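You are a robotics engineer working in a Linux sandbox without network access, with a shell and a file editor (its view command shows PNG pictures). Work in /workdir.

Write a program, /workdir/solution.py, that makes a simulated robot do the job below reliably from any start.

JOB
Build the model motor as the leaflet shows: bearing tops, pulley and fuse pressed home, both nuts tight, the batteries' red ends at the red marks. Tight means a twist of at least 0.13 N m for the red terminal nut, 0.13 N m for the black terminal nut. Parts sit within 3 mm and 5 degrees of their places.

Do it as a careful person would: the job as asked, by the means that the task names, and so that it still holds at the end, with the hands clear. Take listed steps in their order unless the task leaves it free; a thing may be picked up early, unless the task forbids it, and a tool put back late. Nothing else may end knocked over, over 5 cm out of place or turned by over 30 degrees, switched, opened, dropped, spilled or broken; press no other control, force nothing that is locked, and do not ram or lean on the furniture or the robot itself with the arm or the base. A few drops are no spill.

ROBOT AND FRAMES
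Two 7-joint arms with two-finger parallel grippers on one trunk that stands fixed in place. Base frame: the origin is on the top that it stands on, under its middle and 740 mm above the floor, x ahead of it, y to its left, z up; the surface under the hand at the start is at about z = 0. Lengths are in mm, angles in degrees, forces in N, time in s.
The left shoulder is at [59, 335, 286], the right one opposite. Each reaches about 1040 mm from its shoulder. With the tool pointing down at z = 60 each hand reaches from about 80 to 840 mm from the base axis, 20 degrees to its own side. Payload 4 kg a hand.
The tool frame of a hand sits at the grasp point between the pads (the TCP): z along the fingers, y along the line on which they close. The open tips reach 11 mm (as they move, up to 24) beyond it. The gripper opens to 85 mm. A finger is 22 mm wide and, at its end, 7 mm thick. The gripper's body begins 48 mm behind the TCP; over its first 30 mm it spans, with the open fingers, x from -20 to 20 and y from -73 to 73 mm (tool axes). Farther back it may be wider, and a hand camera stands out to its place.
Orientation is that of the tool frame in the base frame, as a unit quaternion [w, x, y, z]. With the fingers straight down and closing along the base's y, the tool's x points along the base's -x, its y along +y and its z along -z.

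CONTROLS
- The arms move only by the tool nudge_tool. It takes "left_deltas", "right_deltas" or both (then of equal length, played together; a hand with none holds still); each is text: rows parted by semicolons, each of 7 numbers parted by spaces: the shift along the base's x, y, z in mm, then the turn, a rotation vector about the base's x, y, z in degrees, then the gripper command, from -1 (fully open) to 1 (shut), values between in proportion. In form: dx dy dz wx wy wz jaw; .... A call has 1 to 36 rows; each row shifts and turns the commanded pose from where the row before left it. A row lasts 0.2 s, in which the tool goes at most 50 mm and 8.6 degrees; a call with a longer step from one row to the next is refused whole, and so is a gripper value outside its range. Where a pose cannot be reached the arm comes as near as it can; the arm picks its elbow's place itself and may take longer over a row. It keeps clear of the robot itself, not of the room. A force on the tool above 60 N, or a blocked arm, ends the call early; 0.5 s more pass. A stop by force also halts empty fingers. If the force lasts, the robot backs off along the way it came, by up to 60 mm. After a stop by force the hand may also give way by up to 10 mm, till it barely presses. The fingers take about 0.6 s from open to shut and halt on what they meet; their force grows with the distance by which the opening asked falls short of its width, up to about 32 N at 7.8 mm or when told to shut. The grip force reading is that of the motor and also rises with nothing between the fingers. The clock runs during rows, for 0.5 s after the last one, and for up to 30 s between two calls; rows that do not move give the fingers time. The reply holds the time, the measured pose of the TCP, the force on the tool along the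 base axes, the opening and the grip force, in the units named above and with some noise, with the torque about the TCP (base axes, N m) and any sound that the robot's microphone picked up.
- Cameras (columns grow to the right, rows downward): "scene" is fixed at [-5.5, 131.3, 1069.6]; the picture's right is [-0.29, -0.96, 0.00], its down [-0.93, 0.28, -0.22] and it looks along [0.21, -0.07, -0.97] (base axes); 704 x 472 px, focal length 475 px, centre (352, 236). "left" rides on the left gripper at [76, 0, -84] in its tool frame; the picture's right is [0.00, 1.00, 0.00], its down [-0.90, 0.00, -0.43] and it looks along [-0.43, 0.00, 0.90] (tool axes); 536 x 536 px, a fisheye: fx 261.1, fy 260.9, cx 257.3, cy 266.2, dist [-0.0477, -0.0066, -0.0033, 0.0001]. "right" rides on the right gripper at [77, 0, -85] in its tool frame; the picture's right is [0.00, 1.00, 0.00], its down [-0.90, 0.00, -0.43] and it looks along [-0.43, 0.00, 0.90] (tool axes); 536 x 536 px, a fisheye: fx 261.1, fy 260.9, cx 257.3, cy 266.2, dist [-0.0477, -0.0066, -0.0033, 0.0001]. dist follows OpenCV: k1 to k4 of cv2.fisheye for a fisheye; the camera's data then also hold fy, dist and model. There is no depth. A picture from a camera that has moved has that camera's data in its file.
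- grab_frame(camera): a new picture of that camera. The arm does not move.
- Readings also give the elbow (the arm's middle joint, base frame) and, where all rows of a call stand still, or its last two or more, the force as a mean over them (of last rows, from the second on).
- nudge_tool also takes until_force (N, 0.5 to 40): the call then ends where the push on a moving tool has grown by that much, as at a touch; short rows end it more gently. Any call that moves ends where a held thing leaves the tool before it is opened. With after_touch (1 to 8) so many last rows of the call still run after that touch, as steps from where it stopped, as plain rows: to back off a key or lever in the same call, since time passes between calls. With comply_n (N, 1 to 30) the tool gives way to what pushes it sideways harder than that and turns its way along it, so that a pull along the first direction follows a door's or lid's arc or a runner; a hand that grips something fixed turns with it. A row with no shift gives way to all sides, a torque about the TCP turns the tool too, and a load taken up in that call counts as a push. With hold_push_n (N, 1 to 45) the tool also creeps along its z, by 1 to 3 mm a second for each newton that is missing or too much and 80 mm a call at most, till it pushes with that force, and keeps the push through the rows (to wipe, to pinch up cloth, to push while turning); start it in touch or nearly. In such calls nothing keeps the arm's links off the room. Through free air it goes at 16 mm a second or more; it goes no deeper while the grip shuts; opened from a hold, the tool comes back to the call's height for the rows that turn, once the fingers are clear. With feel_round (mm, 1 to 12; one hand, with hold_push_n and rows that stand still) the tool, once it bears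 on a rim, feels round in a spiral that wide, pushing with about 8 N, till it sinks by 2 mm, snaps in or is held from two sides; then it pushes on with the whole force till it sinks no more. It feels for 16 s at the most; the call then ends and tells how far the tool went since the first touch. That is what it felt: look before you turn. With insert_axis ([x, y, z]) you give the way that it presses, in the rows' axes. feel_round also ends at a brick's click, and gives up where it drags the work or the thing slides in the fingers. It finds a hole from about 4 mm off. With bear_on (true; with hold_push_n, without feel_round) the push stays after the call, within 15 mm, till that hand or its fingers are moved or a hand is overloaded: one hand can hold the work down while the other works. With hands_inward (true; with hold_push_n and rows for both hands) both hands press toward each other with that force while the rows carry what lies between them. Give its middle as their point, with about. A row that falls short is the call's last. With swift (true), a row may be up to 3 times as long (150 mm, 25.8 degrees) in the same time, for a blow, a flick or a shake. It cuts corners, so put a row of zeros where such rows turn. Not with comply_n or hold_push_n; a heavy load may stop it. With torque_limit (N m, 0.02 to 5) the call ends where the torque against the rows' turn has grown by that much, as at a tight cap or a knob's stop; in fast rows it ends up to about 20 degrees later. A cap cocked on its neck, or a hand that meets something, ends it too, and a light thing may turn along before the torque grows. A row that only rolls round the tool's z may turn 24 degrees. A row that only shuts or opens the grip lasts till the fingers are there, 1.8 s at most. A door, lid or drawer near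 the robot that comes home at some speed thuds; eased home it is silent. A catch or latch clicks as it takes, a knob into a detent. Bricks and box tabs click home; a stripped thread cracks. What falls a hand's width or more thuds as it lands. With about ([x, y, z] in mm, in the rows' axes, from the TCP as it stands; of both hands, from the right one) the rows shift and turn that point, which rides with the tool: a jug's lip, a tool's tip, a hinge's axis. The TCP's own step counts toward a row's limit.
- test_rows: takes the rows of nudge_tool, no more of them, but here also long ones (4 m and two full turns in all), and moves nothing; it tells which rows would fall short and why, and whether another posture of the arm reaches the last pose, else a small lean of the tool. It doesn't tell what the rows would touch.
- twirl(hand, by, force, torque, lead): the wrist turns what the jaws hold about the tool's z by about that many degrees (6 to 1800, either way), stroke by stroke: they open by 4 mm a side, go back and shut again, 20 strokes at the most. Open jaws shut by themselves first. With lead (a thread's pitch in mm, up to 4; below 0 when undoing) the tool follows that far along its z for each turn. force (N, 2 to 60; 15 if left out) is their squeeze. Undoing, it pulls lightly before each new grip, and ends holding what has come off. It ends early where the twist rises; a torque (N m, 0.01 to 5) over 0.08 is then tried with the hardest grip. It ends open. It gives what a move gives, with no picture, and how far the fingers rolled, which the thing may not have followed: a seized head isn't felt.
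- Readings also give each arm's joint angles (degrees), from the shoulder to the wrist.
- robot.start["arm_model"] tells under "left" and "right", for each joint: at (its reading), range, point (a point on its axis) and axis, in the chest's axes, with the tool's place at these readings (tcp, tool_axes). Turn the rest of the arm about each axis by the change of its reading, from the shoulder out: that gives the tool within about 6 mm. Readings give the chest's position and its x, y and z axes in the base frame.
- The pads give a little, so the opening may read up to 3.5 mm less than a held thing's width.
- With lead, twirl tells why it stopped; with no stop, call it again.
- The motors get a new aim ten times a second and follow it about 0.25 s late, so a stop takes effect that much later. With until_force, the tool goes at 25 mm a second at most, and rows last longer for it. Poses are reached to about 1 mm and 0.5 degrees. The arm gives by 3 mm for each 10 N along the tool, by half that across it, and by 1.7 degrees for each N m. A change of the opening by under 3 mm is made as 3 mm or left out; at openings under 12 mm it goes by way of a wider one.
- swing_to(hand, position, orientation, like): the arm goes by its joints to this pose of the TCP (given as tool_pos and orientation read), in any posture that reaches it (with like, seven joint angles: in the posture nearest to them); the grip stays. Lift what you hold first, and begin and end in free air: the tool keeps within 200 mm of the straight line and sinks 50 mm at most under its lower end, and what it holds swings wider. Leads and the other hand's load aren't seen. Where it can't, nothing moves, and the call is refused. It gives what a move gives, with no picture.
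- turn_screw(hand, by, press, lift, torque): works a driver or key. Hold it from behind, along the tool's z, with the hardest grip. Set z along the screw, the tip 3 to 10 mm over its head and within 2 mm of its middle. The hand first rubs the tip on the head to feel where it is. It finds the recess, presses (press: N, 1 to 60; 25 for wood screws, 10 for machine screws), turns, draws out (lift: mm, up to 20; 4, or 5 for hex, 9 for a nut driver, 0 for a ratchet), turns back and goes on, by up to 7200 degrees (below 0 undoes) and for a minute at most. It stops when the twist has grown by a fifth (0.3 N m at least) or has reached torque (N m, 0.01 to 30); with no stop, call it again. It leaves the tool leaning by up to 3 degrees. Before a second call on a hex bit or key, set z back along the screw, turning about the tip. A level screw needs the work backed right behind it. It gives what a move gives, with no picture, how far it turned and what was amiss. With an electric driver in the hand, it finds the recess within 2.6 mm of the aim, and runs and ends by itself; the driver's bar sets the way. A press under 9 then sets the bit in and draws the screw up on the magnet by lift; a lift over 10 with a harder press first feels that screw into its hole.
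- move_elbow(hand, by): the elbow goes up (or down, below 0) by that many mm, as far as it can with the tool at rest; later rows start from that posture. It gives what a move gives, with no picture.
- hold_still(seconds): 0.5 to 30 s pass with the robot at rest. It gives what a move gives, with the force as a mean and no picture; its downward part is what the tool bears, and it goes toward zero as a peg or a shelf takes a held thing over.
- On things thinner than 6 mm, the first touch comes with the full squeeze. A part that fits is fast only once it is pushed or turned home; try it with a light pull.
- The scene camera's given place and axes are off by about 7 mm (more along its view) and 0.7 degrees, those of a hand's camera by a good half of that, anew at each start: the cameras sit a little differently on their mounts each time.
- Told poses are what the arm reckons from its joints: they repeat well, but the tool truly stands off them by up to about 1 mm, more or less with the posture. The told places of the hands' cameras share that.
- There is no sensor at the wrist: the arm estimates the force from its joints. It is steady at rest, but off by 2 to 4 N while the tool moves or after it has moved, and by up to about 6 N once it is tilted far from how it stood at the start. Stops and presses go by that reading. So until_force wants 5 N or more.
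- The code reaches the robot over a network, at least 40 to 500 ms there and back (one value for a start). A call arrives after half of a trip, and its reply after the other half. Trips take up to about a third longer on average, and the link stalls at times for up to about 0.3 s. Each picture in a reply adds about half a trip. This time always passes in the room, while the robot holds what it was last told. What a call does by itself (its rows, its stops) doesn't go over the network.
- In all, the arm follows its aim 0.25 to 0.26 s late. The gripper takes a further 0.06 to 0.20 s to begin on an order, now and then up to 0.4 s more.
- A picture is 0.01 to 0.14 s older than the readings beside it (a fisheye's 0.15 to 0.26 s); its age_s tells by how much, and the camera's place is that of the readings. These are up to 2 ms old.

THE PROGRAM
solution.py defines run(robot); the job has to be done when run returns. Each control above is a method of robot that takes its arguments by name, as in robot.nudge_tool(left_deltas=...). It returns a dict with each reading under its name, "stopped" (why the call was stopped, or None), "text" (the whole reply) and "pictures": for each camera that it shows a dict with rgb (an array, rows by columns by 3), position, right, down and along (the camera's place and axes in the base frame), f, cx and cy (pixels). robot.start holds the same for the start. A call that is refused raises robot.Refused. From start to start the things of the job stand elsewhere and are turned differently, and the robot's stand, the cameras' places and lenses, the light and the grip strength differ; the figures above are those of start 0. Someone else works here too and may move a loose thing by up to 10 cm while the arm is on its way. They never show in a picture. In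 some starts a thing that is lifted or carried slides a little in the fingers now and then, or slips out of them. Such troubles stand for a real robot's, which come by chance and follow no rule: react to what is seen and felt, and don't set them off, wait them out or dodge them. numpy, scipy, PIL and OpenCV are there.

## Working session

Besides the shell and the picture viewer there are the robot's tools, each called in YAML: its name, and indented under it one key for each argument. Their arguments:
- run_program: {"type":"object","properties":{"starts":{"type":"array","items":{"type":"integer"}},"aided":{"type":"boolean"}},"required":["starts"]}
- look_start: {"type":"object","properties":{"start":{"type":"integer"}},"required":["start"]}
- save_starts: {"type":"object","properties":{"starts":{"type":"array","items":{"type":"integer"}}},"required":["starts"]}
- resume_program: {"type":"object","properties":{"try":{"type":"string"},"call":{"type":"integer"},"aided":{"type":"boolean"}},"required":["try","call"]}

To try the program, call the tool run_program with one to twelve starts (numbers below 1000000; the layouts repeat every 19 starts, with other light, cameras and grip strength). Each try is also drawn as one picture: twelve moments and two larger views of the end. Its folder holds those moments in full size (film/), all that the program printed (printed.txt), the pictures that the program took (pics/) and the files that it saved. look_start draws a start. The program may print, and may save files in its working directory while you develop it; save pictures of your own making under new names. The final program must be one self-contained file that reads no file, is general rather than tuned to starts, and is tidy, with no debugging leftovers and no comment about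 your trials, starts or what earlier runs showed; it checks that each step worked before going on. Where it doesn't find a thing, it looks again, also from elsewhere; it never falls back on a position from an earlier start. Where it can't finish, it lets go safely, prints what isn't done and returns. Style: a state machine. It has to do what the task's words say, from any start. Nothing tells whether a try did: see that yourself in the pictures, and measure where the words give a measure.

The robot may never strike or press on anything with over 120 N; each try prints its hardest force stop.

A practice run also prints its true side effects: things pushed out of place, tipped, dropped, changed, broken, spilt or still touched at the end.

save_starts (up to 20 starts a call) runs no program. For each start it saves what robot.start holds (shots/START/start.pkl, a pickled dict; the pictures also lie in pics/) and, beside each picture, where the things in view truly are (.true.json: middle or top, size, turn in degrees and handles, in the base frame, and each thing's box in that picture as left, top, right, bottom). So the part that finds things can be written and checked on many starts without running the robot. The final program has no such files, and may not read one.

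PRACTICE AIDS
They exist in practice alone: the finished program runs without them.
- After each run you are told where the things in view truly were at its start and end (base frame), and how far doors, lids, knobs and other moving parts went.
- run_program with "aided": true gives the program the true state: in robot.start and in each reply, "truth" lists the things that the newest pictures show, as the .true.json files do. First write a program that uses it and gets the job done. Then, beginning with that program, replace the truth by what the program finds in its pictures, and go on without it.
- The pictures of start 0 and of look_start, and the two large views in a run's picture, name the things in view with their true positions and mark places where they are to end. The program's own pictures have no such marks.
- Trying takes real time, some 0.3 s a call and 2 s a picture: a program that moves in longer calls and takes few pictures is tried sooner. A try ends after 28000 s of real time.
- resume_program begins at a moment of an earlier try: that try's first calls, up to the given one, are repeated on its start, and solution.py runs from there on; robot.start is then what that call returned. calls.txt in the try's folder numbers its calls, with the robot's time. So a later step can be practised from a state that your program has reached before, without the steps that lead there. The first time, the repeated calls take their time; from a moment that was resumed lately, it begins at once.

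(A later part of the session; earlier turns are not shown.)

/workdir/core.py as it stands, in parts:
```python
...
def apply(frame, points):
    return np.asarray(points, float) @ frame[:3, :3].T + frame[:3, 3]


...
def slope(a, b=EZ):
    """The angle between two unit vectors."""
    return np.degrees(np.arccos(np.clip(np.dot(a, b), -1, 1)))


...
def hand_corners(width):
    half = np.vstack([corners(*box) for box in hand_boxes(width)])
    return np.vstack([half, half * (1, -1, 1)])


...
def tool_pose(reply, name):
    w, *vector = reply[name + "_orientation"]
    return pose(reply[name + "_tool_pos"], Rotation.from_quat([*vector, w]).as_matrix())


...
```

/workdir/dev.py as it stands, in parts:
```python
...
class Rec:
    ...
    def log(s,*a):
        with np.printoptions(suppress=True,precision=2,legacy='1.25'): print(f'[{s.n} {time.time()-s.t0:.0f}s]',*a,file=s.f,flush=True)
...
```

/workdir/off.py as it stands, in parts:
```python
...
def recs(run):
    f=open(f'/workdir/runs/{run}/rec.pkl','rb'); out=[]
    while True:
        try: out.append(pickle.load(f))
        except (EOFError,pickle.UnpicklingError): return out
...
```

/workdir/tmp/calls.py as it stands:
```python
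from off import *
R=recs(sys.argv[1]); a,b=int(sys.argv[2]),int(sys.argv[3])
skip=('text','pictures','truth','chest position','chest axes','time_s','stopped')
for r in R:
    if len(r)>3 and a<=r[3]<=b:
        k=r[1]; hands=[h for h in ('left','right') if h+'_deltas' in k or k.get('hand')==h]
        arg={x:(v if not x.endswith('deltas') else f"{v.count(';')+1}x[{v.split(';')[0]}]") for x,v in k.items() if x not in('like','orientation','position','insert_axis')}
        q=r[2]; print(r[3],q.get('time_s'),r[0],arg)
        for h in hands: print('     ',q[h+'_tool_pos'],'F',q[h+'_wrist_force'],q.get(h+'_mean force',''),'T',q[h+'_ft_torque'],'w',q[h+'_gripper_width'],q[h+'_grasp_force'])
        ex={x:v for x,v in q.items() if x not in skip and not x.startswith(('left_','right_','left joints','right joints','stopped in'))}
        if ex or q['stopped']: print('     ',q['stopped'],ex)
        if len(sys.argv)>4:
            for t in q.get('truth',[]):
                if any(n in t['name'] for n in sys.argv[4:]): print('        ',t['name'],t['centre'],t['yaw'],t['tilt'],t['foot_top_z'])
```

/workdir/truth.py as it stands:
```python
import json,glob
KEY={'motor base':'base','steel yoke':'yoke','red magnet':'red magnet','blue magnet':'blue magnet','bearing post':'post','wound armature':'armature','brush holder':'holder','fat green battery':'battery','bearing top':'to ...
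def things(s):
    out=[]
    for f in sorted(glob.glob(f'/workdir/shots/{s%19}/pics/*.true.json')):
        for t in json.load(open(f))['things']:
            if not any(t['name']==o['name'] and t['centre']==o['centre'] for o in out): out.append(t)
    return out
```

```bash
cd /workdir && ./lg 021_start21 175 215 | head -30; ./py tmp/calls.py 021_start25 383 392 2>&1 | cut -c1-420; cat tmp/zw.py; cat tmp/zoom.py
```

```text
175 grasp 0.84 [-0.09 0.01 0.01]
175 T inhand [-0.2 -0.3 -0.3] tilt 0 0
180 hold 0.62 0.64 0.43 0.11 0.11 0.13 0.17 -0.1
180 T inhand [-0.3 0.3 0. ] tilt 0 0
183 hold 0.59 0.59 0.20 0.19 0.18 0.18 0.24 0.0
183 T inhand [-0. 0.3 -0.7] tilt 0 0
184 lined [-0.1 -0.58 -0.37]
185 short 0.2 of 9.3 [-0.23 -0.05]
187 == verify red magnet
195 check red magnet [(0.6, 0.3), (0.63, 2.0), (0.71, 4.1)] [-1.9 -0.5 -3.1]
195 TROUBLE the part is not in its seat
195 == take_stock red magnet
195 stock [] []
201 refind (0.78, ([197.7, 116.3, 56.3]), ([2.9, 2.4]), 40.7)
201 first 0.0 None
201 TROUBLE there is no way to take the part
201 == take_stock red magnet
201 stock [] []
207 refind (0.8, ([199.1, 116.8, 58.1]), ([2. , 2.8]), 41.8)
207 first 0.0 None
207 TROUBLE there is no way to take the part
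207 == take_stock red magnet
207 stock [] []
213 refind (0.79, ([198.7, 116.5, 57.2]), ([1.2, 1.1]), 41.0)
213 first 0.0 None
213 TROUBLE there is no way to take the part
213 == take_stock red magnet
213 stock [] []
383 703.6 hold_still {'seconds': 0.5}
384 None grab_frame {'camera': 'right'}
      None {'taken': ''}
385 705.3 nudge_tool {'right_deltas': '3x[0.123 0.088 -1.491 0.026 0.058 0.113 1.000]'}
      [177.6, 49.4, 97.5] F [-0.3, 0.5, -1.2]  T [-0.02, -0.25, -0.04] w 32.4 28.6
386 707.2 nudge_tool {'right_deltas': '8x[0.056 0.076 -1.472 0.014 -0.049 -0.020 1.000]', 'until_force': 6.0}
      [178.5, 49.6, 92.9] F [-0.5, 1.9, 1.2]  T [-0.17, -0.23, 0.07] w 32.4 28.8
      stopped in row 6 (right hand): the force on the tool changed by as much as was asked; the commanded pose now lies on the row's line, as far along as the tool got {}
387 708.4 hold_still {'seconds': 0.5}
388 None grab_frame {'camera': 'right'}
      None {'taken': ''}
389 712.6 nudge_tool {'right_deltas': '3x[0.000 0.000 0.000 0.000 0.000 0.000 1.000]', 'hold_push_n': 28.0, 'feel_round': 2.5}
      [177.7, 49.4, 83.9] F [0.3, 0.9, 2.9] [-0.22, -0.57, 12.03] T [-0.37, -0.09, -0.07] w 32.0 29.1
      stopped in row 3 (right hand): it sank and bears again, or is held from two sides; the commanded pose is now the measured one {'the right tool went since the first touch': [-0.4, -0.4, -9.2]}
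390 714.2 nudge_tool {'right_deltas': '5x[-0.003 0.008 2.800 0.000 0.000 0.000 1.000]'}
      [178.1, 49.8, 97.2] F [-0.4, 1.0, -0.7]  T [-0.09, -0.25, -0.17] w 32.0 29.2
391 715.3 nudge_tool {'right_deltas': '2x[0.000 0.000 22.334 0.000 0.000 0.000 1.000]'}
      [178.4, 49.6, 142.2] F [-0.2, 0.7, -0.3]  T [-0.05, -0.15, -0.04] w 32.0 28.5
392 718.1 swing_to {'hand': 'right'}
      [392.0, 59.4, 141.4] F [-0.2, 1.2, -0.9]  T [-0.06, -0.21, -0.13] w 32.0 29.0
# zoom at world points: run:call:x,y,z ... first arg width
from off import *
sys.path.insert(0,'/workdir/tmp')
from zoom import load_view,job_at
w=float(sys.argv[1]); ims=[]
for a in sys.argv[2:]:
    run,call,c=a.split(':'); m=call[-1]=='m'; call=int(call.rstrip('m')); job=job_at(run,call); v=load_view(run,call,job)
    ims.append(label(crop(v,[b[:2] for b in job.bench.blockers()] if m else [],np.array(eval(c),float),w,360),a[4:]))
save('tmp/a.png',sheet(ims,min(4,len(ims))))
from off import *
import dev,json
def load_view(run,call,job):
    f=f'/workdir/runs/{run}/v/{int(call):04d}.png'; p=json.load(open(f.replace('.png','.json')))
    R=RC.setdefault(run,{x[3]:x for x in recs(run) if len(x)>3}); cam=R[int(call)][1]['camera']; arm=[x for x in job.arms if x.name==cam][0]
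    return dev.view_from(f,arm.lens,camera_pose(p)@inverse(arm.mount),round(R[int(call)-1][2][cam+'_gripper_width']))
RC={}
def job_at(run,call):
    cks=sorted(int(os.path.basename(f)[:4]) for f in glob.glob(f'/workdir/runs/{run}/ck/*.pkl'))
    return dev.load(run,min([c for c in cks if c>=call] or cks[-1:]))[0]
if __name__=='__main__':
    run=sys.argv[1]; c=np.array(eval(sys.argv[2]),float); w=float(sys.argv[3]); ims=[]
    for a in sys.argv[4:]:
        call=int(a.rstrip('m')); job=job_at(run,call); v=load_view(run,call,job)
        ims.append(label(crop(v,[b[:2] for b in job.bench.blockers()] if a[-1]=='m' else [],apply(job.bench.base.frame,c),w,450),a))
    save('tmp/a.png',sheet(ims,min(3,len(ims))))
```

```bash
cd /workdir && ls runs/021_start21/v | tr '\n' ' ' | cut -c150-330; ./py tmp/zw.py 90 021_start25:404:393,57,6 021_start25:410:393,57,6 021_start25:437:393,57,6 021_start25:370:277,234,11 021_start21:191:198,117,58 021_start21:195:198,117,58  021_start21:191m:198,117,58 021_start21:195m:198,117,58
```

```text
ng 0036.json 0036.png 0041.json 0041.png 0046.json 0046.png 0052.json 0052.png 0057.json 0057.png 0062.json 0062.png 0067.json 0067.png 0073.json 0073.png 0078.json 0078.png 0083.jsTraceback (most recent call last):
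  File "/workdir/tmp/zw.py", line 7, in <module>
    run,call,c=a.split(':'); m=call[-1]=='m'; call=int(call.rstrip('m')); job=job_at(run,call); v=load_view(run,call,job)
                                                                                                  ~~~~~~~~~^^^^^^^^^^^^^^
  File "/workdir/tmp/zoom.py", line 4, in load_view
    f=f'/workdir/runs/{run}/v/{int(call):04d}.png'; p=json.load(open(f.replace('.png','.json')))
                                                                ~~~~^^^^^^^^^^^^^^^^^^^^^^^^^^^
FileNotFoundError: [Errno 2] No such file or directory: '/workdir/runs/021_start21/v/0191.json'
```

View /workdir/tmp/a.png

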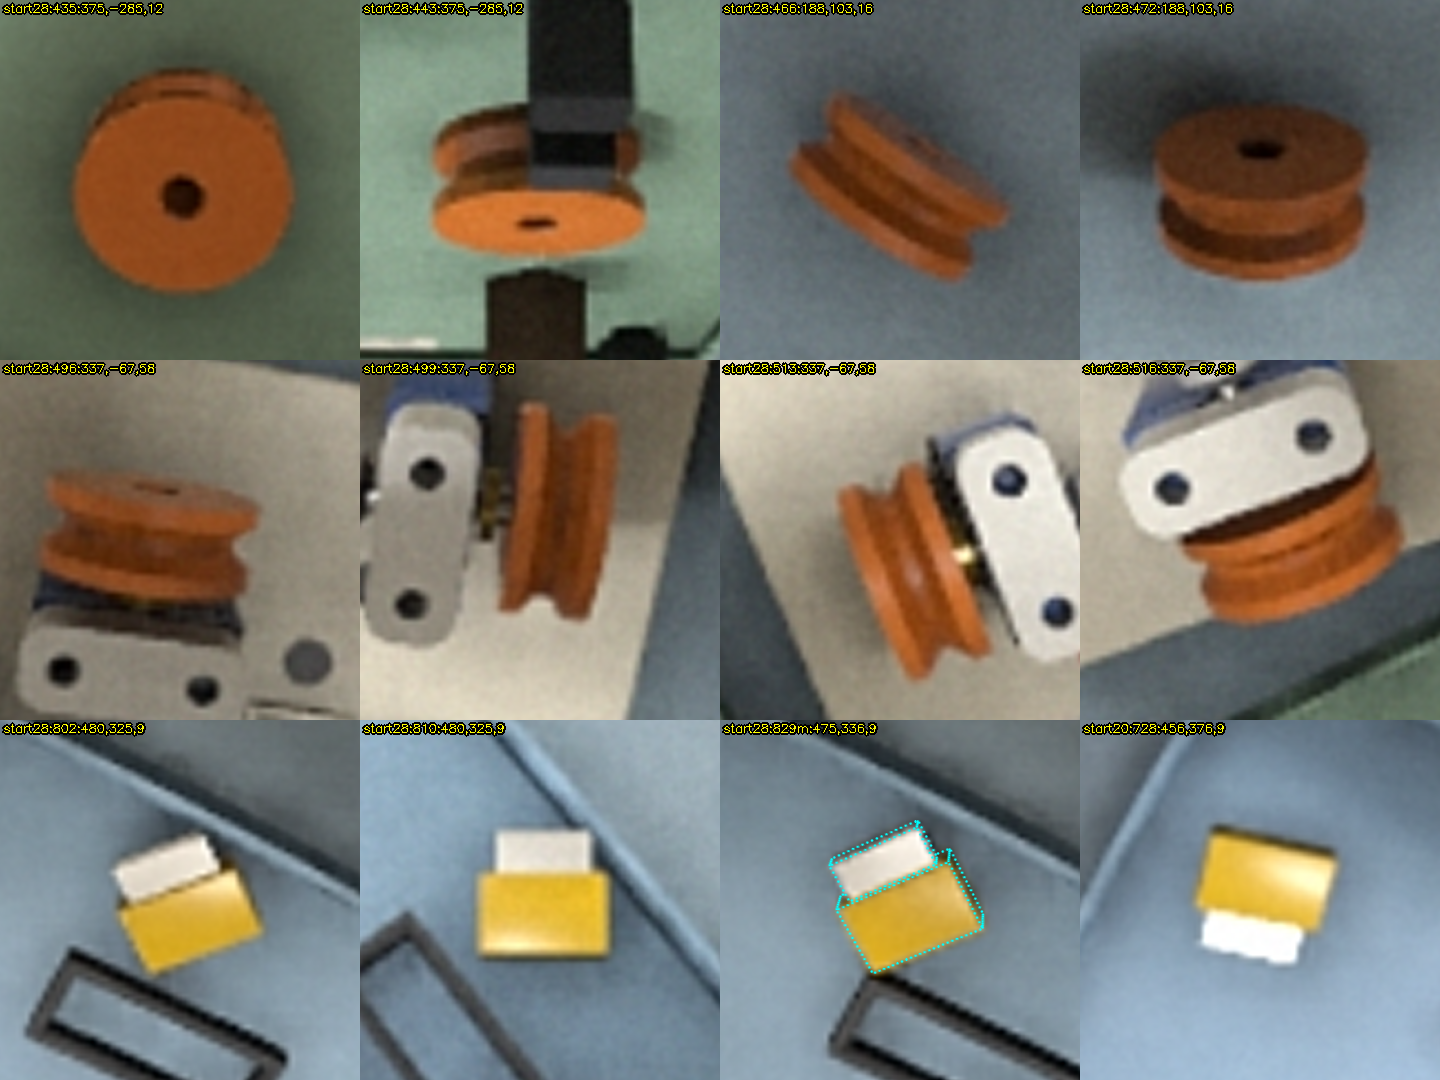

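```bash
cd /workdir && ls runs/021_start21/v | grep png | tr '\n' ' ' | sed 's/.png//g' | cut -c100-; ./py tmp/zw.py 90 021_start25:404:393,57,6 021_start25:410:393,57,6 021_start25:437:393,57,6 021_start25:370:277,234,11 021_start21:190:198,117,58 021_start21:195:198,117,58  021_start21:190m:198,117,58 021_start21:195m:198,117,58 || ./py tmp/zw.py 90 021_start25:404:393,57,6 021_start25:410:393,57,6 021_start25:437:393,57,6 021_start25:370:277,234,11 021_start21:192:198,117,58 021_start21:195:198,117,58  021_start21:192m:198,117,58 021_start21:195m:198,117,58
```

```text
 0099 0104 0110 0116 0124 0130 0136 0141 0144 0154 0158 0163 0169 0175 0180 0183 0192 0195 0198 0201 0204 0207 0210 0213 0216 0219 0222 0225 0228 0231 0234 0237 0240 0243 0246 0249 Traceback (most recent call last):
  File "/workdir/tmp/zw.py", line 7, in <module>
    run,call,c=a.split(':'); m=call[-1]=='m'; call=int(call.rstrip('m')); job=job_at(run,call); v=load_view(run,call,job)
                                                                                                  ~~~~~~~~~^^^^^^^^^^^^^^
  File "/workdir/tmp/zoom.py", line 4, in load_view
    f=f'/workdir/runs/{run}/v/{int(call):04d}.png'; p=json.load(open(f.replace('.png','.json')))
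                                                                ~~~~^^^^^^^^^^^^^^^^^^^^^^^^^^^
FileNotFoundError: [Errno 2] No such file or directory: '/workdir/runs/021_start21/v/0190.json'
```

View /workdir/tmp/a.png

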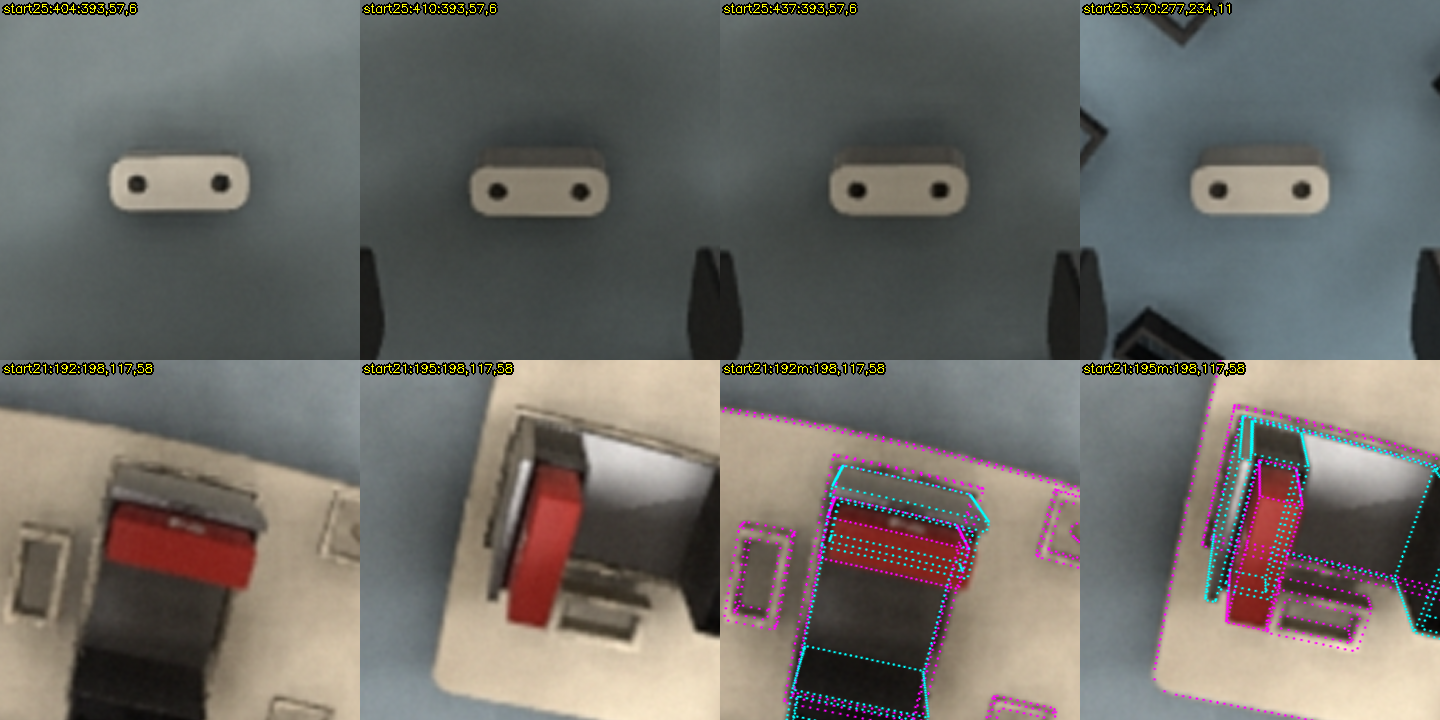

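```bash
cd /workdir && n=$(grep -m1 "== sight fuse" runs/021_start20/log.txt | sed -E 's/^\[([0-9]+).*/\1/'); ./lg 021_start20 $n 900 '== (sight|prepare|approach|choose|carry|insert|recover|take)|steady|base 0\.[5-9]|stop |first|stock' | head -70
```

```text
683 check black nut [(0.64, 0.1), (0.64, 0.4), (0.64, 0.2)] [ 0.1 0.1 -0. ]
692 refind (0.86, ([456. , 376.5, 7.6]), ([1.7, 2.1]), 4.5)
692 plan left 4.48 18.8 33 [0, 0] [ 0. 22.7 6.1] STAGE
698 refind (0.82, ([456.1, 376.2, 7.9]), ([0.3, 0.8]), 5.0)
698 == pick fuse
701 touched [ 0.2 0.8 -3. ] 1.08
702 TROUBLE a finger met something on its way down
713 refind (0.84, ([456.1, 376.2, 7.2]), ([0.6, 1.7]), 4.3)
713 plan left 4.48 18.8 33 [0, 0] [ 0. 22.7 6.1] STAGE
719 refind (0.84, ([456.1, 376.2, 7.2]), ([0.5, 1.5]), 4.3)
719 == pick fuse
722 touched [-0.3 0.6 -2.8] 1.21
723 TROUBLE a finger met something on its way down
734 refind (0.82, ([455.9, 376.3, 8.1]), ([0.3, 2.5]), 5.1)
734 plan left 4.48 18.8 33 [0, 0] [ 0. -22.7 6.1] STAGE
741 refind (0.82, ([455.9, 376.3, 8.1]), ([0.4, 2.4]), 5.1)
741 == pick fuse
744 touched [-0.6 0.3 -3.1] 0.91
745 TROUBLE a finger met something on its way down
757 refind (0.84, ([456.1, 376.4, 8.1]), ([0.4, 2.1]), 5.2)
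757 plan left 4.48 18.8 33 [0, 0] [ 0. -22.7 6.1] STAGE
763 refind (0.84, ([456.1, 376.4, 8.1]), ([0.3, 2. ]), 5.2)
763 == pick fuse
766 touched [ 0.1 0.6 -2.6] 1.46
767 TROUBLE a finger met something on its way down
778 refind (0.84, ([456.1, 376.1, 7.5]), ([0.4, 2.5]), 4.6)
778 plan left 4.48 18.8 33 [0, 0] [ 0. 22.7 6.1] STAGE
784 refind (0.84, ([456.1, 376.1, 7.4]), ([0.4, 2.3]), 4.5)
784 == pick fuse
789 closed 0.0 18.8 [ 0.6 0.8 -4. ]
791 TROUBLE the fingers did not close on the part
802 refind (0.85, ([456.2, 375.8, 7.8]), ([0.3, 1.9]), 5.0)
802 plan left 4.48 18.8 33 [0, 0] [ 0. 22.7 6.1] STAGE
808 refind (0.85, ([456.2, 375.8, 7.8]), ([0.1, 1.9]), 5.0)
808 == pick fuse
811 touched [-0.1 0.4 -2.8] 1.27
812 TROUBLE a finger met something on its way down
824 refind (0.83, ([456.2, 376.2, 8.3]), ([0.7, 1.6]), 5.4)
824 plan left 4.48 18.8 33 [0, 0] [ 0. 22.7 6.1] STAGE
830 refind (0.83, ([456.2, 376.2, 8.3]), ([0.5, 1.5]), 5.5)
830 == pick fuse
835 closed 0.0 18.8 [ 0.6 0.5 -4.1]
838 TROUBLE the fingers did not close on the part
```

```bash
cd /workdir && n=$(grep -m1 "== sight fuse" runs/021_start22/log.txt | sed -E 's/^\[([0-9]+).*/\1/'); ./lg 021_start22 $n 900 '== (sight|prepare|approach|choose|carry|insert|recover|take)|steady|base 0\.[5-9]|stop |first|stock' | head -50; for s in 19 33; do n=$(grep -m1 "== sight fuse" runs/021_start$s/log.txt | sed -E 's/^\[([0-9]+).*/\1/'); m=$(grep -m1 "== sight rear batt" runs/021_start$s/log.txt | sed -E 's/^\[([0-9]+).*/\1/'); ./lg 021_start$s $n $m '== |steady|base 0\.[5-9]|stop |first|stock'; done
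```

```text
777 check black nut [(0.7, 0.1), (0.71, 0.4), (0.71, 0.3)] [ 0. -0. -0.]
781 refind (0.85, ([342.3, 86.6, 8.2]), ([1.9, 4.6]), 5.3)
781 plan right 5.09 18.8 33 [52, 38] [ 0. -21.5 21.6] 
788 refind (0.85, ([342.3, 86.9, 9.4]), ([1.7, 1.4]), 6.5)
788 == pick fuse
793 closed 19.7 18.8 [-2.1 -3.9 1.2]
795 grasp 0.22 [-0.92 -0.15 -0. ]
802 hold 0.24 0.51 0.51 0.07 0.22 0.22 0.29 4.0
805 hold 0.53 0.34 0.31 0.18 0.04 0.28 0.28 -0.4
806 lined [-0.26 -1.16 0.38]
809 hold 0.44 0.05 0.17 0.03 0.03 0.24 0.27 -0.3
809 short 6.7 of 6.6 [ 0.02 -0.27]
810 short -7.4 of 6.6 [ 1.94 -8.36]
811 TROUBLE the part would not go in
812 == set_down fuse
812 TROUBLE there is no free spot to set the part down
812 == set_down fuse
812 TROUBLE there is no free spot to set the part down
812 == set_down fuse
812 TROUBLE there is no free spot to set the part down
812 == set_down fuse
812 TROUBLE there is no free spot to set the part down
812 == set_down fuse
812 TROUBLE there is no free spot to set the part down
812 == set_down fuse
812 TROUBLE there is no free spot to set the part down
812 == set_down fuse
812 TROUBLE there is no free spot to set the part down
812 == set_down fuse
812 TROUBLE there is no free spot to set the part down
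812 == set_down fuse
812 TROUBLE there is no free spot to set the part down
812 == finish fuse
837 check black nut [(0.7, 0.2), (0.71, 0.5), (0.71, 0.6)] [-0.2 0. 0. ]
846 refind (0.87, ([466.8, 340.6, 8.3]), ([ 13.2, 174.3]), 5.4)
846 plan left 3.76 18.8 27 [0, 0] [ 0. 22.7 6.1] STAGE
852 refind (0.82, ([466.9, 340.5, 7.8]), ([0.2, 0.4]), 5.1)
857 closed 19.3 18.8 [1.4 0.2 1.2]
859 grasp 0.79 [ 0.04 0.36 -0. ]
865 hold 0.65 0.10 0.25 0.27 0.26 0.04 0.04 -0.1
867 set 0.30
875 refind (0.95, ([427.8, -52.5, 1. ]), ([1.8, 0.1]), -1.7)
875 plan left 4.37 18.8 33 [0, 0] [ 0. 22.7 6.1] STAGE
881 refind (0.84, ([427.6, -52.6, 0.1]), ([2.8, 2.2]), -2.7)
886 closed 18.7 18.8 [-0.4 0.5 0.8]
888 grasp 0.65 [0.1 0.45 0. ]
894 hold 0.78 0.18 0.21 0.05 0.23 0.20 0.38 -0.0
896 set -0.39
904 refind (1.01, ([428.8, -52.1, 2. ]), ([1. , 1.7]), -0.8)
904 plan left 7.34 18.8 33 [52, 38] [ 0. -21.5 21.6] 
911 refind (1.01, ([429. , -51.9, 3.1]), ([0.4, 1.1]), 0.3)
916 closed 19.3 18.8 [-0.9 2.9 0.2]
918 grasp 0.79 [ 0.31 -0.09 0. ]
924 hold 0.69 0.28 0.32 0.32 0.18 0.21 0.30 0.1
927 hold 0.73 0.44 0.28 0.32 0.17 0.36 0.51 0.1
928 lined [-0.46 -0.85 -0.2 ]
931 hold 0.72 0.28 0.02 0.02 0.06 0.04 0.61 -0.1
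931 short 6.1 of 6.6 [ 0.61 -0.36]
932 HEARD snap
932 short -4.0 of 6.6 [-0.46 -2.05]
946 check fuse [(0.7, 0.6), (0.65, 1.3), (0.74, 1.2)] [-0. -0.5 0. ]
779 check black nut [(0.56, 0.3), (0.56, 0.8), (0.56, 1.1)] [ 0.2 -0.2 0. ]
783 refind (0.85, ([313.8, 336.1, 7. ]), ([1.7, 4.2]), 4.0)
783 plan left 5.12 18.8 33 [60, 30] [ 0. -19.7 22.6] 
790 refind (0.81, ([313.4, 336.7, 9.4]), ([2.1, 6.6]), 5.5)
795 closed 18.8 18.8 [-1. -0.7 -0.8]
797 grasp 0.59 [ 1.04 -0.03 -0. ]
803 hold 0.59 0.40 0.34 0.33 0.27 0.28 0.47 -0.1
806 hold 0.73 0.44 0.30 0.24 0.04 0.33 0.32 -0.1
807 lined [-0.07 -0.76 -0.99]
810 hold 0.67 0.33 0.01 0.01 0.01 0.00 0.59 -0.2
810 short 5.8 of 6.6 [0.34 0.32]
811 HEARD snap
811 short -1.6 of 6.6 [-0.63 -1.53]
824 check fuse [(0.7, 0.9), (0.74, 2.2), (0.72, 1.3)] [-0.9 -0.2 0.1]
```

```bash
cd /workdir && ./py tmp/zw.py 110 021_start20:692:456,376,8 021_start20:698:456,376,8 021_start20:741:456,376,8 021_start20:808:456,376,8 021_start22:781:342,87,8 021_start22:788:342,87,8 021_start22:795:342,87,8 021_start22:809:380,-328,30; ./py tmp/calls.py 021_start20 699 702 | cut -c1-250;  ./py tmp/calls.py 021_start20 785 790 | cut -c1-250; ./py tmp/calls.py 021_start22 789 794 | cut -c1-250
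```

```text
699 1687.0 nudge_tool {'left_deltas': '1x[0.000 0.000 0.000 0.000 0.000 0.000 0.228]'}
      [458.6, 377.2, 75.4] F [-2.4, 0.5, 0.3] [-2.39, 0.47, 0.33] T [-0.07, -0.26, 0.1] w 32.8 0.0
700 1687.9 nudge_tool {'left_deltas': '1x[0.577 0.044 -14.965 0.359 -0.066 0.219 0.228]'}
      [459.3, 377.1, 60.7] F [-1.8, 2.0, 1.5]  T [-0.2, -0.27, 0.1] w 32.8 0.0
701 1691.0 nudge_tool {'left_deltas': '10x[-0.012 0.014 -3.027 0.005 0.047 -0.023 0.228]', 'until_force': 6.0}
      [459.6, 376.5, 33.4] F [-0.6, 2.4, 2.5]  T [-0.37, -0.05, 0.07] w 32.8 0.0
      stopped in row 10 (left hand): the force on the tool changed by as much as was asked; the commanded pose now lies on the row's line, as far along as the tool got {}
702 1692.9 nudge_tool {'left_deltas': '6x[0.032 -0.011 7.500 0.000 0.000 0.000 0.228]'}
      [459.2, 376.7, 78.4] F [-3.5, 0.7, 0.2]  T [-0.04, -0.49, -0.05] w 32.8 0.0
785 1907.9 nudge_tool {'left_deltas': '1x[0.000 0.000 0.000 0.000 0.000 0.000 0.228]'}
      [459.1, 377.7, 76.3] F [-2.4, 2.6, 1.3] [-2.42, 2.62, 1.31] T [-0.28, -0.27, 0.22] w 33.3 0.0
786 1908.8 nudge_tool {'left_deltas': '1x[0.089 -0.644 -15.862 -0.147 0.209 -0.364 0.228]'}
      [459.1, 377.0, 59.5] F [-2.3, 2.0, 2.3]  T [-0.16, -0.3, 0.07] w 33.3 0.1
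787 1911.5 nudge_tool {'left_deltas': '10x[0.009 0.006 -2.906 0.015 -0.021 0.020 0.228]', 'until_force': 6.0}
      [459.1, 376.9, 33.2] F [-1.7, 1.1, 7.0]  T [-0.05, -0.07, 0.07] w 33.3 0.2
788 1913.4 nudge_tool {'left_deltas': '9x[0.010 0.017 -0.751 -0.031 0.034 0.022 0.228]', 'until_force': 6.0}
      [458.8, 377.2, 33.2] F [-1.2, 0.8, 2.8]  T [-0.05, -0.04, -0.05] w 33.3 0.0
      stopped in row 5 (left hand): the force on the tool changed by as much as was asked; the commanded pose now lies on the row's line, as far along as the tool got {}
789 1914.7 nudge_tool {'left_deltas': '1x[0.000 0.000 0.000 0.000 0.000 0.000 1.000]'}
      [460.0, 376.5, 34.4] F [-0.2, 1.7, 4.8] [-0.71, 1.61, 4.31] T [0.0, -0.09, 0.02] w 0.0 23.1
790 1916.2 nudge_tool {'left_deltas': '1x[0.000 0.000 0.000 0.000 0.000 0.000 0.228]'}
      [459.8, 376.4, 34.3] F [-0.3, 1.3, 1.0] [-0.29, 1.13, 1.1] T [-0.01, -0.1, -0.04] w 32.8 0.2
789 1866.8 nudge_tool {'right_deltas': '1x[0.000 0.000 0.000 0.000 0.000 0.000 0.228]'}
      [345.2, 32.5, 56.7] F [-0.1, -1.7, 0.6] [-0.16, -1.79, 0.29] T [-0.12, -0.08, -0.14] w 32.6 0.1
790 1867.7 nudge_tool {'right_deltas': '1x[-1.821 12.627 -6.671 -1.183 -0.810 -0.668 0.228]'}
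      [343.9, 44.6, 49.9] F [0.8, -1.9, -0.1]  T [-0.05, -0.05, 0.06] w 32.6 0.1
791 1870.3 nudge_tool {'right_deltas': '10x[-0.121 2.395 -1.860 0.010 -0.012 -0.016 0.228]', 'until_force': 6.0}
      [342.1, 68.7, 31.1] F [3.2, -2.3, -0.3]  T [-0.06, 0.09, 0.44] w 32.6 0.0
792 1872.0 nudge_tool {'right_deltas': '5x[0.118 -0.030 -0.761 0.020 -0.024 -0.031 0.228]', 'until_force': 6.0}
      [342.5, 68.5, 28.6] F [1.9, -2.3, 4.3]  T [-0.02, 0.12, 0.19] w 33.3 0.4
793 1873.0 nudge_tool {'right_deltas': '1x[0.000 0.000 0.000 0.000 0.000 0.000 1.000]'}
      [338.9, 68.0, 28.9] F [-3.2, -5.3, 7.2] [-1.82, -4.73, 6.47] T [-0.1, 0.22, 0.31] w 19.7 28.8
794 1874.1 hold_still {'seconds': 0.5}
```

View /workdir/tmp/a.png

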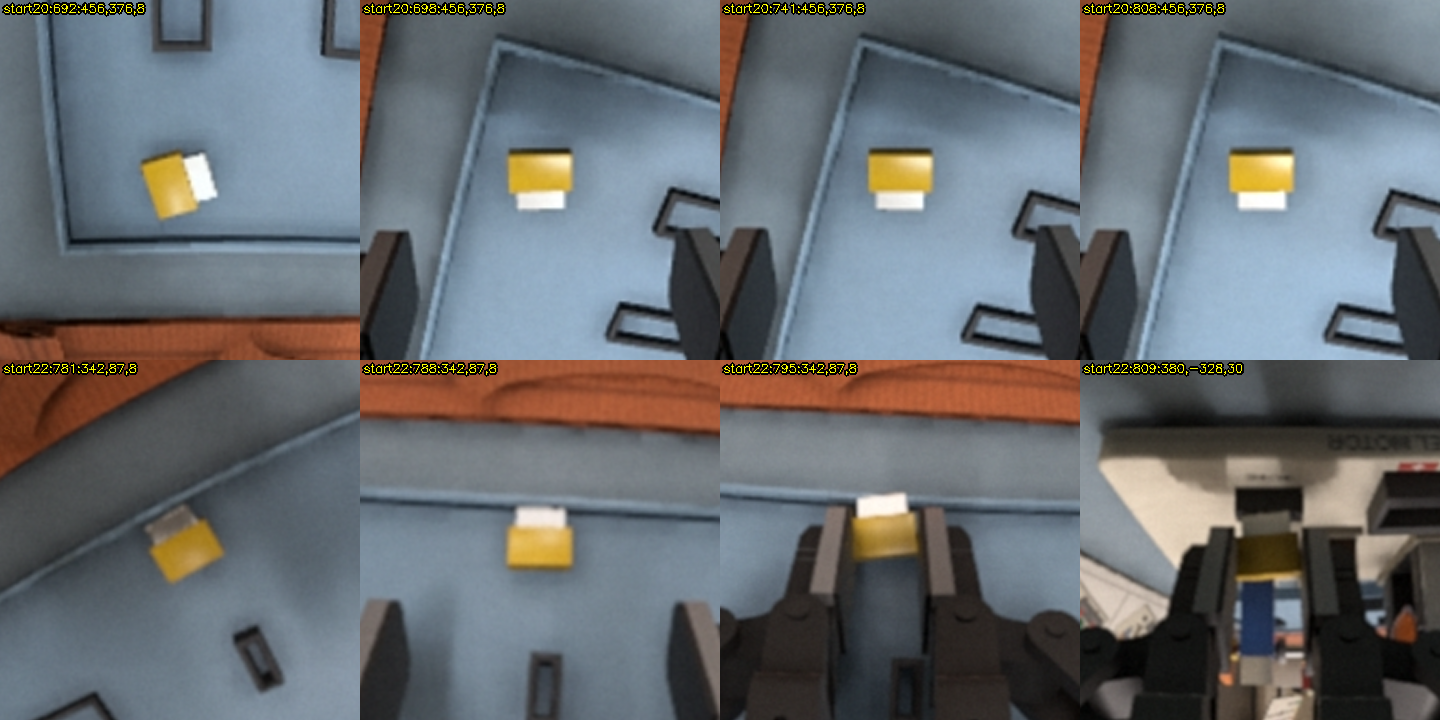

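```bash
cd /workdir && ./lg 021_start19 870 912 '== |base 0' | head -50; cat > tmp/td.py <<'EOF'
from off import *
import dev,re
for run in ['021_start19','021_start20','021_start22','021_start33']:
    R={x[3]:x for x in recs(run) if len(x)>3}
    for n,x in R.items():
        if x[0]=='nudge_tool' and x[1].get('until_force')==6.0 and R[n-1][1].get('until_force')==6.0 and n>680:
            arm='left' if 'left_deltas' in x[1] else 'right'
            for m in (n-1,n,n+1):
                r=R[m][2]; tool=tool_pose(r,arm); w=r[arm+'_gripper_width']
                print(run,m,'lean',round(slope(-tool[:3,2])),'low',np.round(apply(tool,hand_corners(round(w)))[:,2].min(),2),'w',w,'F',r[arm+'_wrist_force'],bool(r['stopped']))
EOF
./py tmp/td.py; ./py tmp/calls.py 021_start22 806 811 | cut -c1-330
```

```text
875 refind (0.95, ([427.8, -52.5, 1. ]), ([1.8, 0.1]), -1.7)
875 steady [(0.67, -1.9), (0.78, -0.0)]
875 first 0.0 7.34
875 stop [0. 1. 0.] [171. -73. 0.] 5.28
875 stop [0. 1. 0.] [171. -73. 0.] 5.54
875 stop [0. 1. 0.] [429. -52. 0.] 5.25
875 stop [0. 1. 0.] [429. -52. 0.] 5.28
875 stop [0. 1. 0.] [447. 104. 0.] 5.9
875 stop [0. 1. 0.] [447. 104. 0.] 6.26
875 first 7.05 4.37
875 first 7.08 None
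875 first 7.08 None
875 first 7.41 None
875 first 8.29 None
875 first 9.2 None
875 plan left 4.37 18.8 33 [0, 0] [ 0. 22.7 6.1] STAGE
881 refind (0.84, ([427.6, -52.6, 0.1]), ([2.8, 2.2]), -2.7)
881 steady [(0.66, -2.9), (0.72, -0.0)]
886 closed 18.7 18.8 [-0.4 0.5 0.8]
888 grasp 0.65 [0.1 0.45 0. ]
894 hold 0.78 0.18 0.21 0.05 0.23 0.20 0.38 -0.0
896 set -0.39
904 refind (1.01, ([428.8, -52.1, 2. ]), ([1. , 1.7]), -0.8)
904 steady [(0.71, -1.2), (0.84, -0.0)]
904 first 0.0 7.34
904 stop [0. 1. 0.] [171. -73. 0.] 5.28
904 stop [0. 1. 0.] [171. -73. 0.] 5.54
904 stop [0. 1. 0.] [429. -52. 0.] 5.25
904 stop [0. 1. 0.] [429. -52. 0.] 5.28
904 stop [0. 1. 0.] [447. 104. 0.] 5.9
904 stop [0. 1. 0.] [447. 104. 0.] 6.26
904 first 8.05 None
904 first 8.08 None
904 first 8.08 None
904 first 8.41 None
904 first 9.29 None
904 first 10.2 None
904 plan left 7.34 18.8 33 [52, 38] [ 0. -21.5 21.6] 
911 refind (1.01, ([429. , -51.9, 3.1]), ([0.4, 1.1]), 0.3)
911 steady [(0.75, 0.2), (0.88, 0.1)]
021_start19 855 lean 0 low 6.42 w 27.2 F [1.2, 0.8, 0.6] False
021_start19 856 lean 0 low 5.12 w 27.2 F [0.3, 0.1, 5.6] False
021_start19 857 lean 0 low 5.13 w 19.3 F [0.8, -1.0, 7.2] False
021_start19 884 lean 0 low 1.38 w 33.1 F [0.4, 0.2, -1.3] False
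021_start19 885 lean 0 low 0.18 w 33.1 F [1.6, -0.4, 2.1] False
021_start19 886 lean 0 low 0.49 w 18.7 F [0.5, 0.7, 3.6] False
021_start19 914 lean 53 low 0.84 w 33.1 F [1.7, 0.8, 2.5] False
021_start19 915 lean 53 low -0.03 w 33.1 F [1.3, 2.0, 6.4] False
021_start19 916 lean 53 low 0.23 w 19.3 F [2.2, -0.8, 7.8] False
021_start20 787 lean 0 low 9.87 w 33.3 F [-1.7, 1.1, 7.0] False
021_start20 788 lean 0 low 9.81 w 33.3 F [-1.2, 0.8, 2.8] True
021_start20 789 lean 0 low 10.67 w 0.0 F [-0.2, 1.7, 4.8] False
021_start20 833 lean 0 low 9.81 w 33.5 F [-3.1, 3.3, 6.3] False
021_start20 834 lean 0 low 9.96 w 33.3 F [-2.6, 1.0, 2.4] True
021_start20 835 lean 0 low 10.84 w 0.0 F [-1.3, 0.8, 6.7] False
021_start22 791 lean 51 low 7.62 w 32.6 F [3.2, -2.3, -0.3] False
021_start22 792 lean 52 low 5.09 w 33.3 F [1.9, -2.3, 4.3] False
021_start22 793 lean 52 low 5.2 w 19.7 F [-3.2, -5.3, 7.2] False
021_start33 793 lean 60 low 5.96 w 33.3 F [-1.9, -2.9, -0.3] False
021_start33 794 lean 60 low 5.37 w 33.3 F [-2.7, -2.2, 0.6] True
021_start33 795 lean 60 low 5.58 w 18.8 F [-2.2, -2.0, 2.4] False
806 1895.0 nudge_tool {'right_deltas': '3x[-0.035 0.020 -1.732 -0.011 0.054 0.028 1.000]'}
      [373.1, -348.1, 58.0] F [2.8, -1.6, -1.4]  T [0.03, 0.39, 0.25] w 19.7 28.4
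807 1896.7 nudge_tool {'right_deltas': '9x[0.029 0.129 -1.443 -0.006 0.001 0.011 1.000]', 'until_force': 6.0}
      [373.2, -348.5, 54.3] F [2.4, -1.8, 1.2]  T [-0.07, 0.3, 0.33] w 19.7 29.1
      stopped in row 5 (right hand): the force on the tool changed by as much as was asked; the commanded pose now lies on the row's line, as far along as the tool got {}
808 1897.8 hold_still {'seconds': 0.5}
809 None grab_frame {'camera': 'right'}
      None {'taken': ''}
810 1906.6 nudge_tool {'right_deltas': '3x[0.000 0.000 0.000 0.000 0.000 0.000 1.000]', 'hold_push_n': 28.0, 'feel_round': 2.5}
      [375.3, -355.3, 40.6] F [0.3, -3.3, 1.2] [2.14, -2.1, 9.45] T [0.08, -0.16, -0.03] w 18.7 28.6
      stopped in row 3 (right hand): it sank and bears again, or is held from two sides; the commanded pose is now the measured one {'the right tool went since the first touch': [2.1, -6.7, -13.7]}
811 1908.3 nudge_tool {'right_deltas': '5x[-0.001 -0.000 2.920 0.000 0.000 0.000 1.000]'}
      [375.1, -355.0, 55.4] F [0.9, -1.8, -0.3]  T [0.01, 0.0, 0.05] w 18.7 28.9
```

```bash
cd /workdir && cat > tmp/st.py <<'EOF'
import re,glob,sys,collections
G=collections.defaultdict(list); C=collections.defaultdict(list); S=collections.defaultdict(list); W=collections.defaultdict(list)
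for f in sum((sorted(glob.glob(f'/workdir/runs/{p}*/log.txt')) for p in sys.argv[1:]),[]):
    step=None
    for l in open(f):
        l=re.sub(r'^\[\d+ \d+s\] ','',l.strip())
        m=re.match(r'== (\w+) (.*)',l)
        if m: step=re.sub(r'(rear|front|red side|black side) ','',m[2]); state=m[1]
        elif l.startswith('grasp '): G[step].append(float(l.split()[1]))
        elif l.startswith('closed '): W[step].append(round(float(l.split()[1])-float(l.split()[2]),1))
        elif l.startswith('refind ('): S[step].append(float(re.match(r'refind \(([\d.]+)',l)[1]))
        elif l.startswith('check ') and state=='verify':
            v=[tuple(map(float,x)) for x in re.findall(r'\(([\d.]+), ([\d.]+)\)',l)]; C[step].append((v[0][0],max(x[0] for x in v[1:])))
for k in G:
    print(k,'\n  grasp',sorted(G[k])[:7],len(G[k]),'\n  width',min(W[k]),sorted(W[k])[-4:],'\n  refind',sorted(S[k])[:7],'\n  check',sorted(C[k])[:4],'ratio',sorted(round(b/max(a,.01),2) for a,b in C[k])[-4:])
EOF
python tmp/st.py 019 020 021; cat off.py
```

```text
yoke 
  grasp [0.52, 0.56, 0.61, 0.64, 0.64, 0.65, 0.66] 9 
  width 0.0 [0.2, 0.2, 0.2, 0.2] 
  refind [0.32, 0.54, 0.56, 0.57, 0.58, 0.59, 0.59] 
  check [(0.57, 0.58), (0.61, 0.61), (0.62, 0.61), (0.63, 0.64)] ratio [1.02, 1.02, 1.02, 1.02]
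red magnet 
  grasp [0.6, 0.62, 0.64, 0.66, 0.84, 0.86, 0.89] 9 
  width -0.1 [0.1, 0.1, 0.1, 0.1] 
  refind [0.67, 0.75, 0.76, 0.78, 0.78, 0.79, 0.79] 
  check [(0.58, 0.63), (0.6, 0.61), (0.6, 0.71), (0.63, 0.64)] ratio [1.04, 1.09, 1.09, 1.18]
blue magnet 
  grasp [0.53, 0.53, 0.61, 0.63, 0.68, 0.72, 0.86] 8 
  width -0.1 [0.1, 0.1, 0.1, 0.4] 
  refind [0.73, 0.73, 0.73, 0.73, 0.79, 0.8, 0.8] 
  check [(0.63, 0.65), (0.65, 0.68), (0.67, 0.66), (0.69, 0.7)] ratio [1.03, 1.04, 1.05, 1.06]
post 
  grasp [0.39, 0.4, 0.4, 0.41, 0.42, 0.46, 0.48] 17 
  width -0.1 [0.0, 0.0, 0.1, 0.1] 
  refind [0.67, 0.67, 0.67, 0.68, 0.68, 0.69, 0.7] 
  check [(0.53, 0.54), (0.53, 0.55), (0.54, 0.58), (0.55, 0.57)] ratio [1.06, 1.06, 1.07, 1.07]
armature 
  grasp [0.45, 0.46, 0.49, 0.5, 0.54, 0.57, 0.59] 8 
  width -0.3 [-0.1, -0.1, -0.1, -0.1] 
  refind [0.62, 0.64, 0.64, 0.64, 0.64, 0.65, 0.65] 
  check [(0.65, 0.65), (0.65, 0.66), (0.65, 0.66), (0.65, 0.66)] ratio [1.02, 1.02, 1.02, 1.02]
bearing top 
  grasp [0.63, 0.64, 0.65, 0.66, 0.68, 0.69, 0.75] 18 
  width -13.0 [0.1, 0.1, 0.3, 0.3] 
  refind [0.0, 0.0, 0.0, 0.0, 0.0, 0.0, 0.28] 
  check [(0.72, 0.78), (0.81, 0.8), (0.81, 0.9), (0.84, 0.85)] ratio [1.05, 1.06, 1.08, 1.11]
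pulley 
  grasp [0.38, 0.42, 0.44, 0.47, 0.49, 0.49, 0.51] 13 
  width -0.8 [0.8, 0.8, 0.8, 0.8] 
  refind [0.62, 0.62, 0.64, 0.64, 0.65, 0.66, 0.67] 
  check [(0.52, 0.57), (0.57, 0.56), (0.58, 0.59), (0.63, 0.65)] ratio [1.03, 1.03, 1.03, 1.1]
brush holder 
  grasp [0.38, 0.41, 0.59, 0.59, 0.61, 0.64, 0.65] 16 
  width -0.2 [0.1, 0.1, 0.1, 0.1] 
  refind [0.6, 0.61, 0.61, 0.63, 0.63, 0.64, 0.65] 
  check [(0.62, 0.65), (0.64, 0.67), (0.64, 0.68), (0.66, 0.72)] ratio [1.05, 1.05, 1.06, 1.09]
red nut 
  grasp [0.21, 0.33, 0.34, 0.36, 0.36, 0.38, 0.4] 19 
  width -18.4 [0.7, 0.7, 0.9, 0.9] 
  refind [0.55, 0.59, 0.6, 0.63, 0.63, 0.64, 0.68] 
  check [(0.49, 0.67), (0.49, 0.84), (0.52, 0.72), (0.52, 0.72)] ratio [1.38, 1.38, 1.5, 1.71]
black nut 
  grasp [0.38, 0.39, 0.66, 0.77, 0.79, 0.82, 0.82] 9 
  width -0.2 [0.7, 0.7, 0.7, 0.8] 
  refind [0.33, 0.44, 0.64, 0.65, 0.67, 0.67, 0.68] 
  check [(0.31, 0.65), (0.43, 0.68), (0.46, 0.64), (0.47, 0.68)] ratio [1.39, 1.45, 1.58, 2.1]
fuse 
  grasp [0.22, 0.59, 0.65, 0.79, 0.79, 0.85] 6 
  width -18.8 [0.4, 0.5, 0.5, 0.9] 
  refind [0.8, 0.81, 0.82, 0.82, 0.82, 0.82, 0.82] 
  check [(0.7, 0.74), (0.7, 0.74)] ratio [1.06, 1.06]
battery 
  grasp [0.45, 0.58, 0.69, 0.7, 0.71, 0.76] 6 
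  width -0.4 [-0.3, -0.3, -0.1, -0.1] 
  refind [0.64, 0.69, 0.71, 0.72, 0.76, 0.76, 0.76] 
  check [(0.68, 0.69), (0.71, 0.68), (0.71, 0.74), (0.75, 0.75)] ratio [1.0, 1.01, 1.03, 1.04]
"""offline helpers"""
import sys,glob,pickle,time,os; sys.path.insert(0,'/workdir')
from core import *
import core
from dev import records
from truth import things,KEY
RUNS=[os.path.basename(d) for d in sorted(glob.glob('/workdir/runs/009_*')+glob.glob('/workdir/runs/010_*'))]
KINDS={'yoke':YOKE,'red magnet':RED_MAGNET,'blue magnet':BLUE_MAGNET,'post':POST,'armature':ARMATURE,'holder':HOLDER,'battery':BATTERY,'top':TOP,'pulley':PULLEY,'red nut':RED_NUT,'black nut':BLACK_NUT}
def recs(run):
    f=open(f'/workdir/runs/{run}/rec.pkl','rb'); out=[]
    while True:
        try: out.append(pickle.load(f))
        except (EOFError,pickle.UnpicklingError): return out
def views(run,with_start=False):
    R=recs(run); st=R[0][2]; lens={n:Lens() for n in ('left','right','scene')}; out=[]; last=st
    mount={n:inverse(tool_pose(st,n))@camera_pose(st['pictures'][n]) for n in ('left','right')}
    for i,(name,k,r) in enumerate(R):
        if not isinstance(r,dict): continue
        if 'left_gripper_width' in r: last=r
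        if name=='start' and not with_start: continue
        for cam,p in (r.get('pictures') or {}).items():
            if cam=='scene': v=View(p,lens[cam])
            else: v=View(p,lens[cam],[(hand_shape(round(last[cam+'_gripper_width'])),camera_pose(p)@inverse(mount[cam]),1.0)])
            v.name=cam; v.call=i; out.append(v)
    return out
def true_frame(t):
    if t['name']=='motor base': return pose((*t['centre'][:2],0),turn(EZ,t['yaw']))
    k=KINDS[KEY[t['name']]]; R=turn(EZ,t['yaw'])
    return pose(np.array(t['centre'])-R@k.shape.middle,R)
def save(n,im): cv2.imwrite(n,np.ascontiguousarray(np.clip(im,0,255).astype(np.uint8)[:,:,::-1]))
def crop(v,items,centre,w=60,n=240):
    """zoomed picture round a point with outlines of (shape,frame) items"""
    c=v.project(np.array(centre,float)); half=w/2*v.focal[0]/np.linalg.norm(np.array(centre)-v.eye); s=n/2/half
    M=np.array([[s,0,n/2-s*c[0]],[0,s,n/2-s*c[1]]]); im=cv2.warpAffine(v.image,M,(n,n),flags=cv2.INTER_CUBIC).clip(0,255).astype(np.uint8)
    for j,(shape,frame) in enumerate(items):
        p=Contour(shape,frame,v).point
        if len(p):
            for q in (v.project(apply(frame,p))-c)*s+n/2: cv2.circle(im,(int(q[0]*16),int(q[1]*16)),10,[(255,0,255),(0,255,255),(255,255,0)][j%3],-1,cv2.LINE_AA,4)
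    return im
def sheet(ims,cols):
    ims=list(ims); ims+=[np.zeros_like(ims[0])]*(-len(ims)%cols)
    return np.vstack([np.hstack(ims[i:i+cols]) for i in range(0,len(ims),cols)])
def label(im,t):
    im=np.ascontiguousarray(im); cv2.putText(im,t,(3,12),0,0.4,(0,0,0),3); cv2.putText(im,t,(3,12),0,0.4,(255,255,0),1); return im
def cviews(run):
    HE=pickle.load(open('/workdir/tmp/he.pkl','rb')); V=[v for v in views(run,True) if v.name!='scene']
    for v in V: v.lens.correction=HE[run,v.name]
    return V,HE[run,'left','base']
R10=[r for r in RUNS if r.startswith('010')]
```

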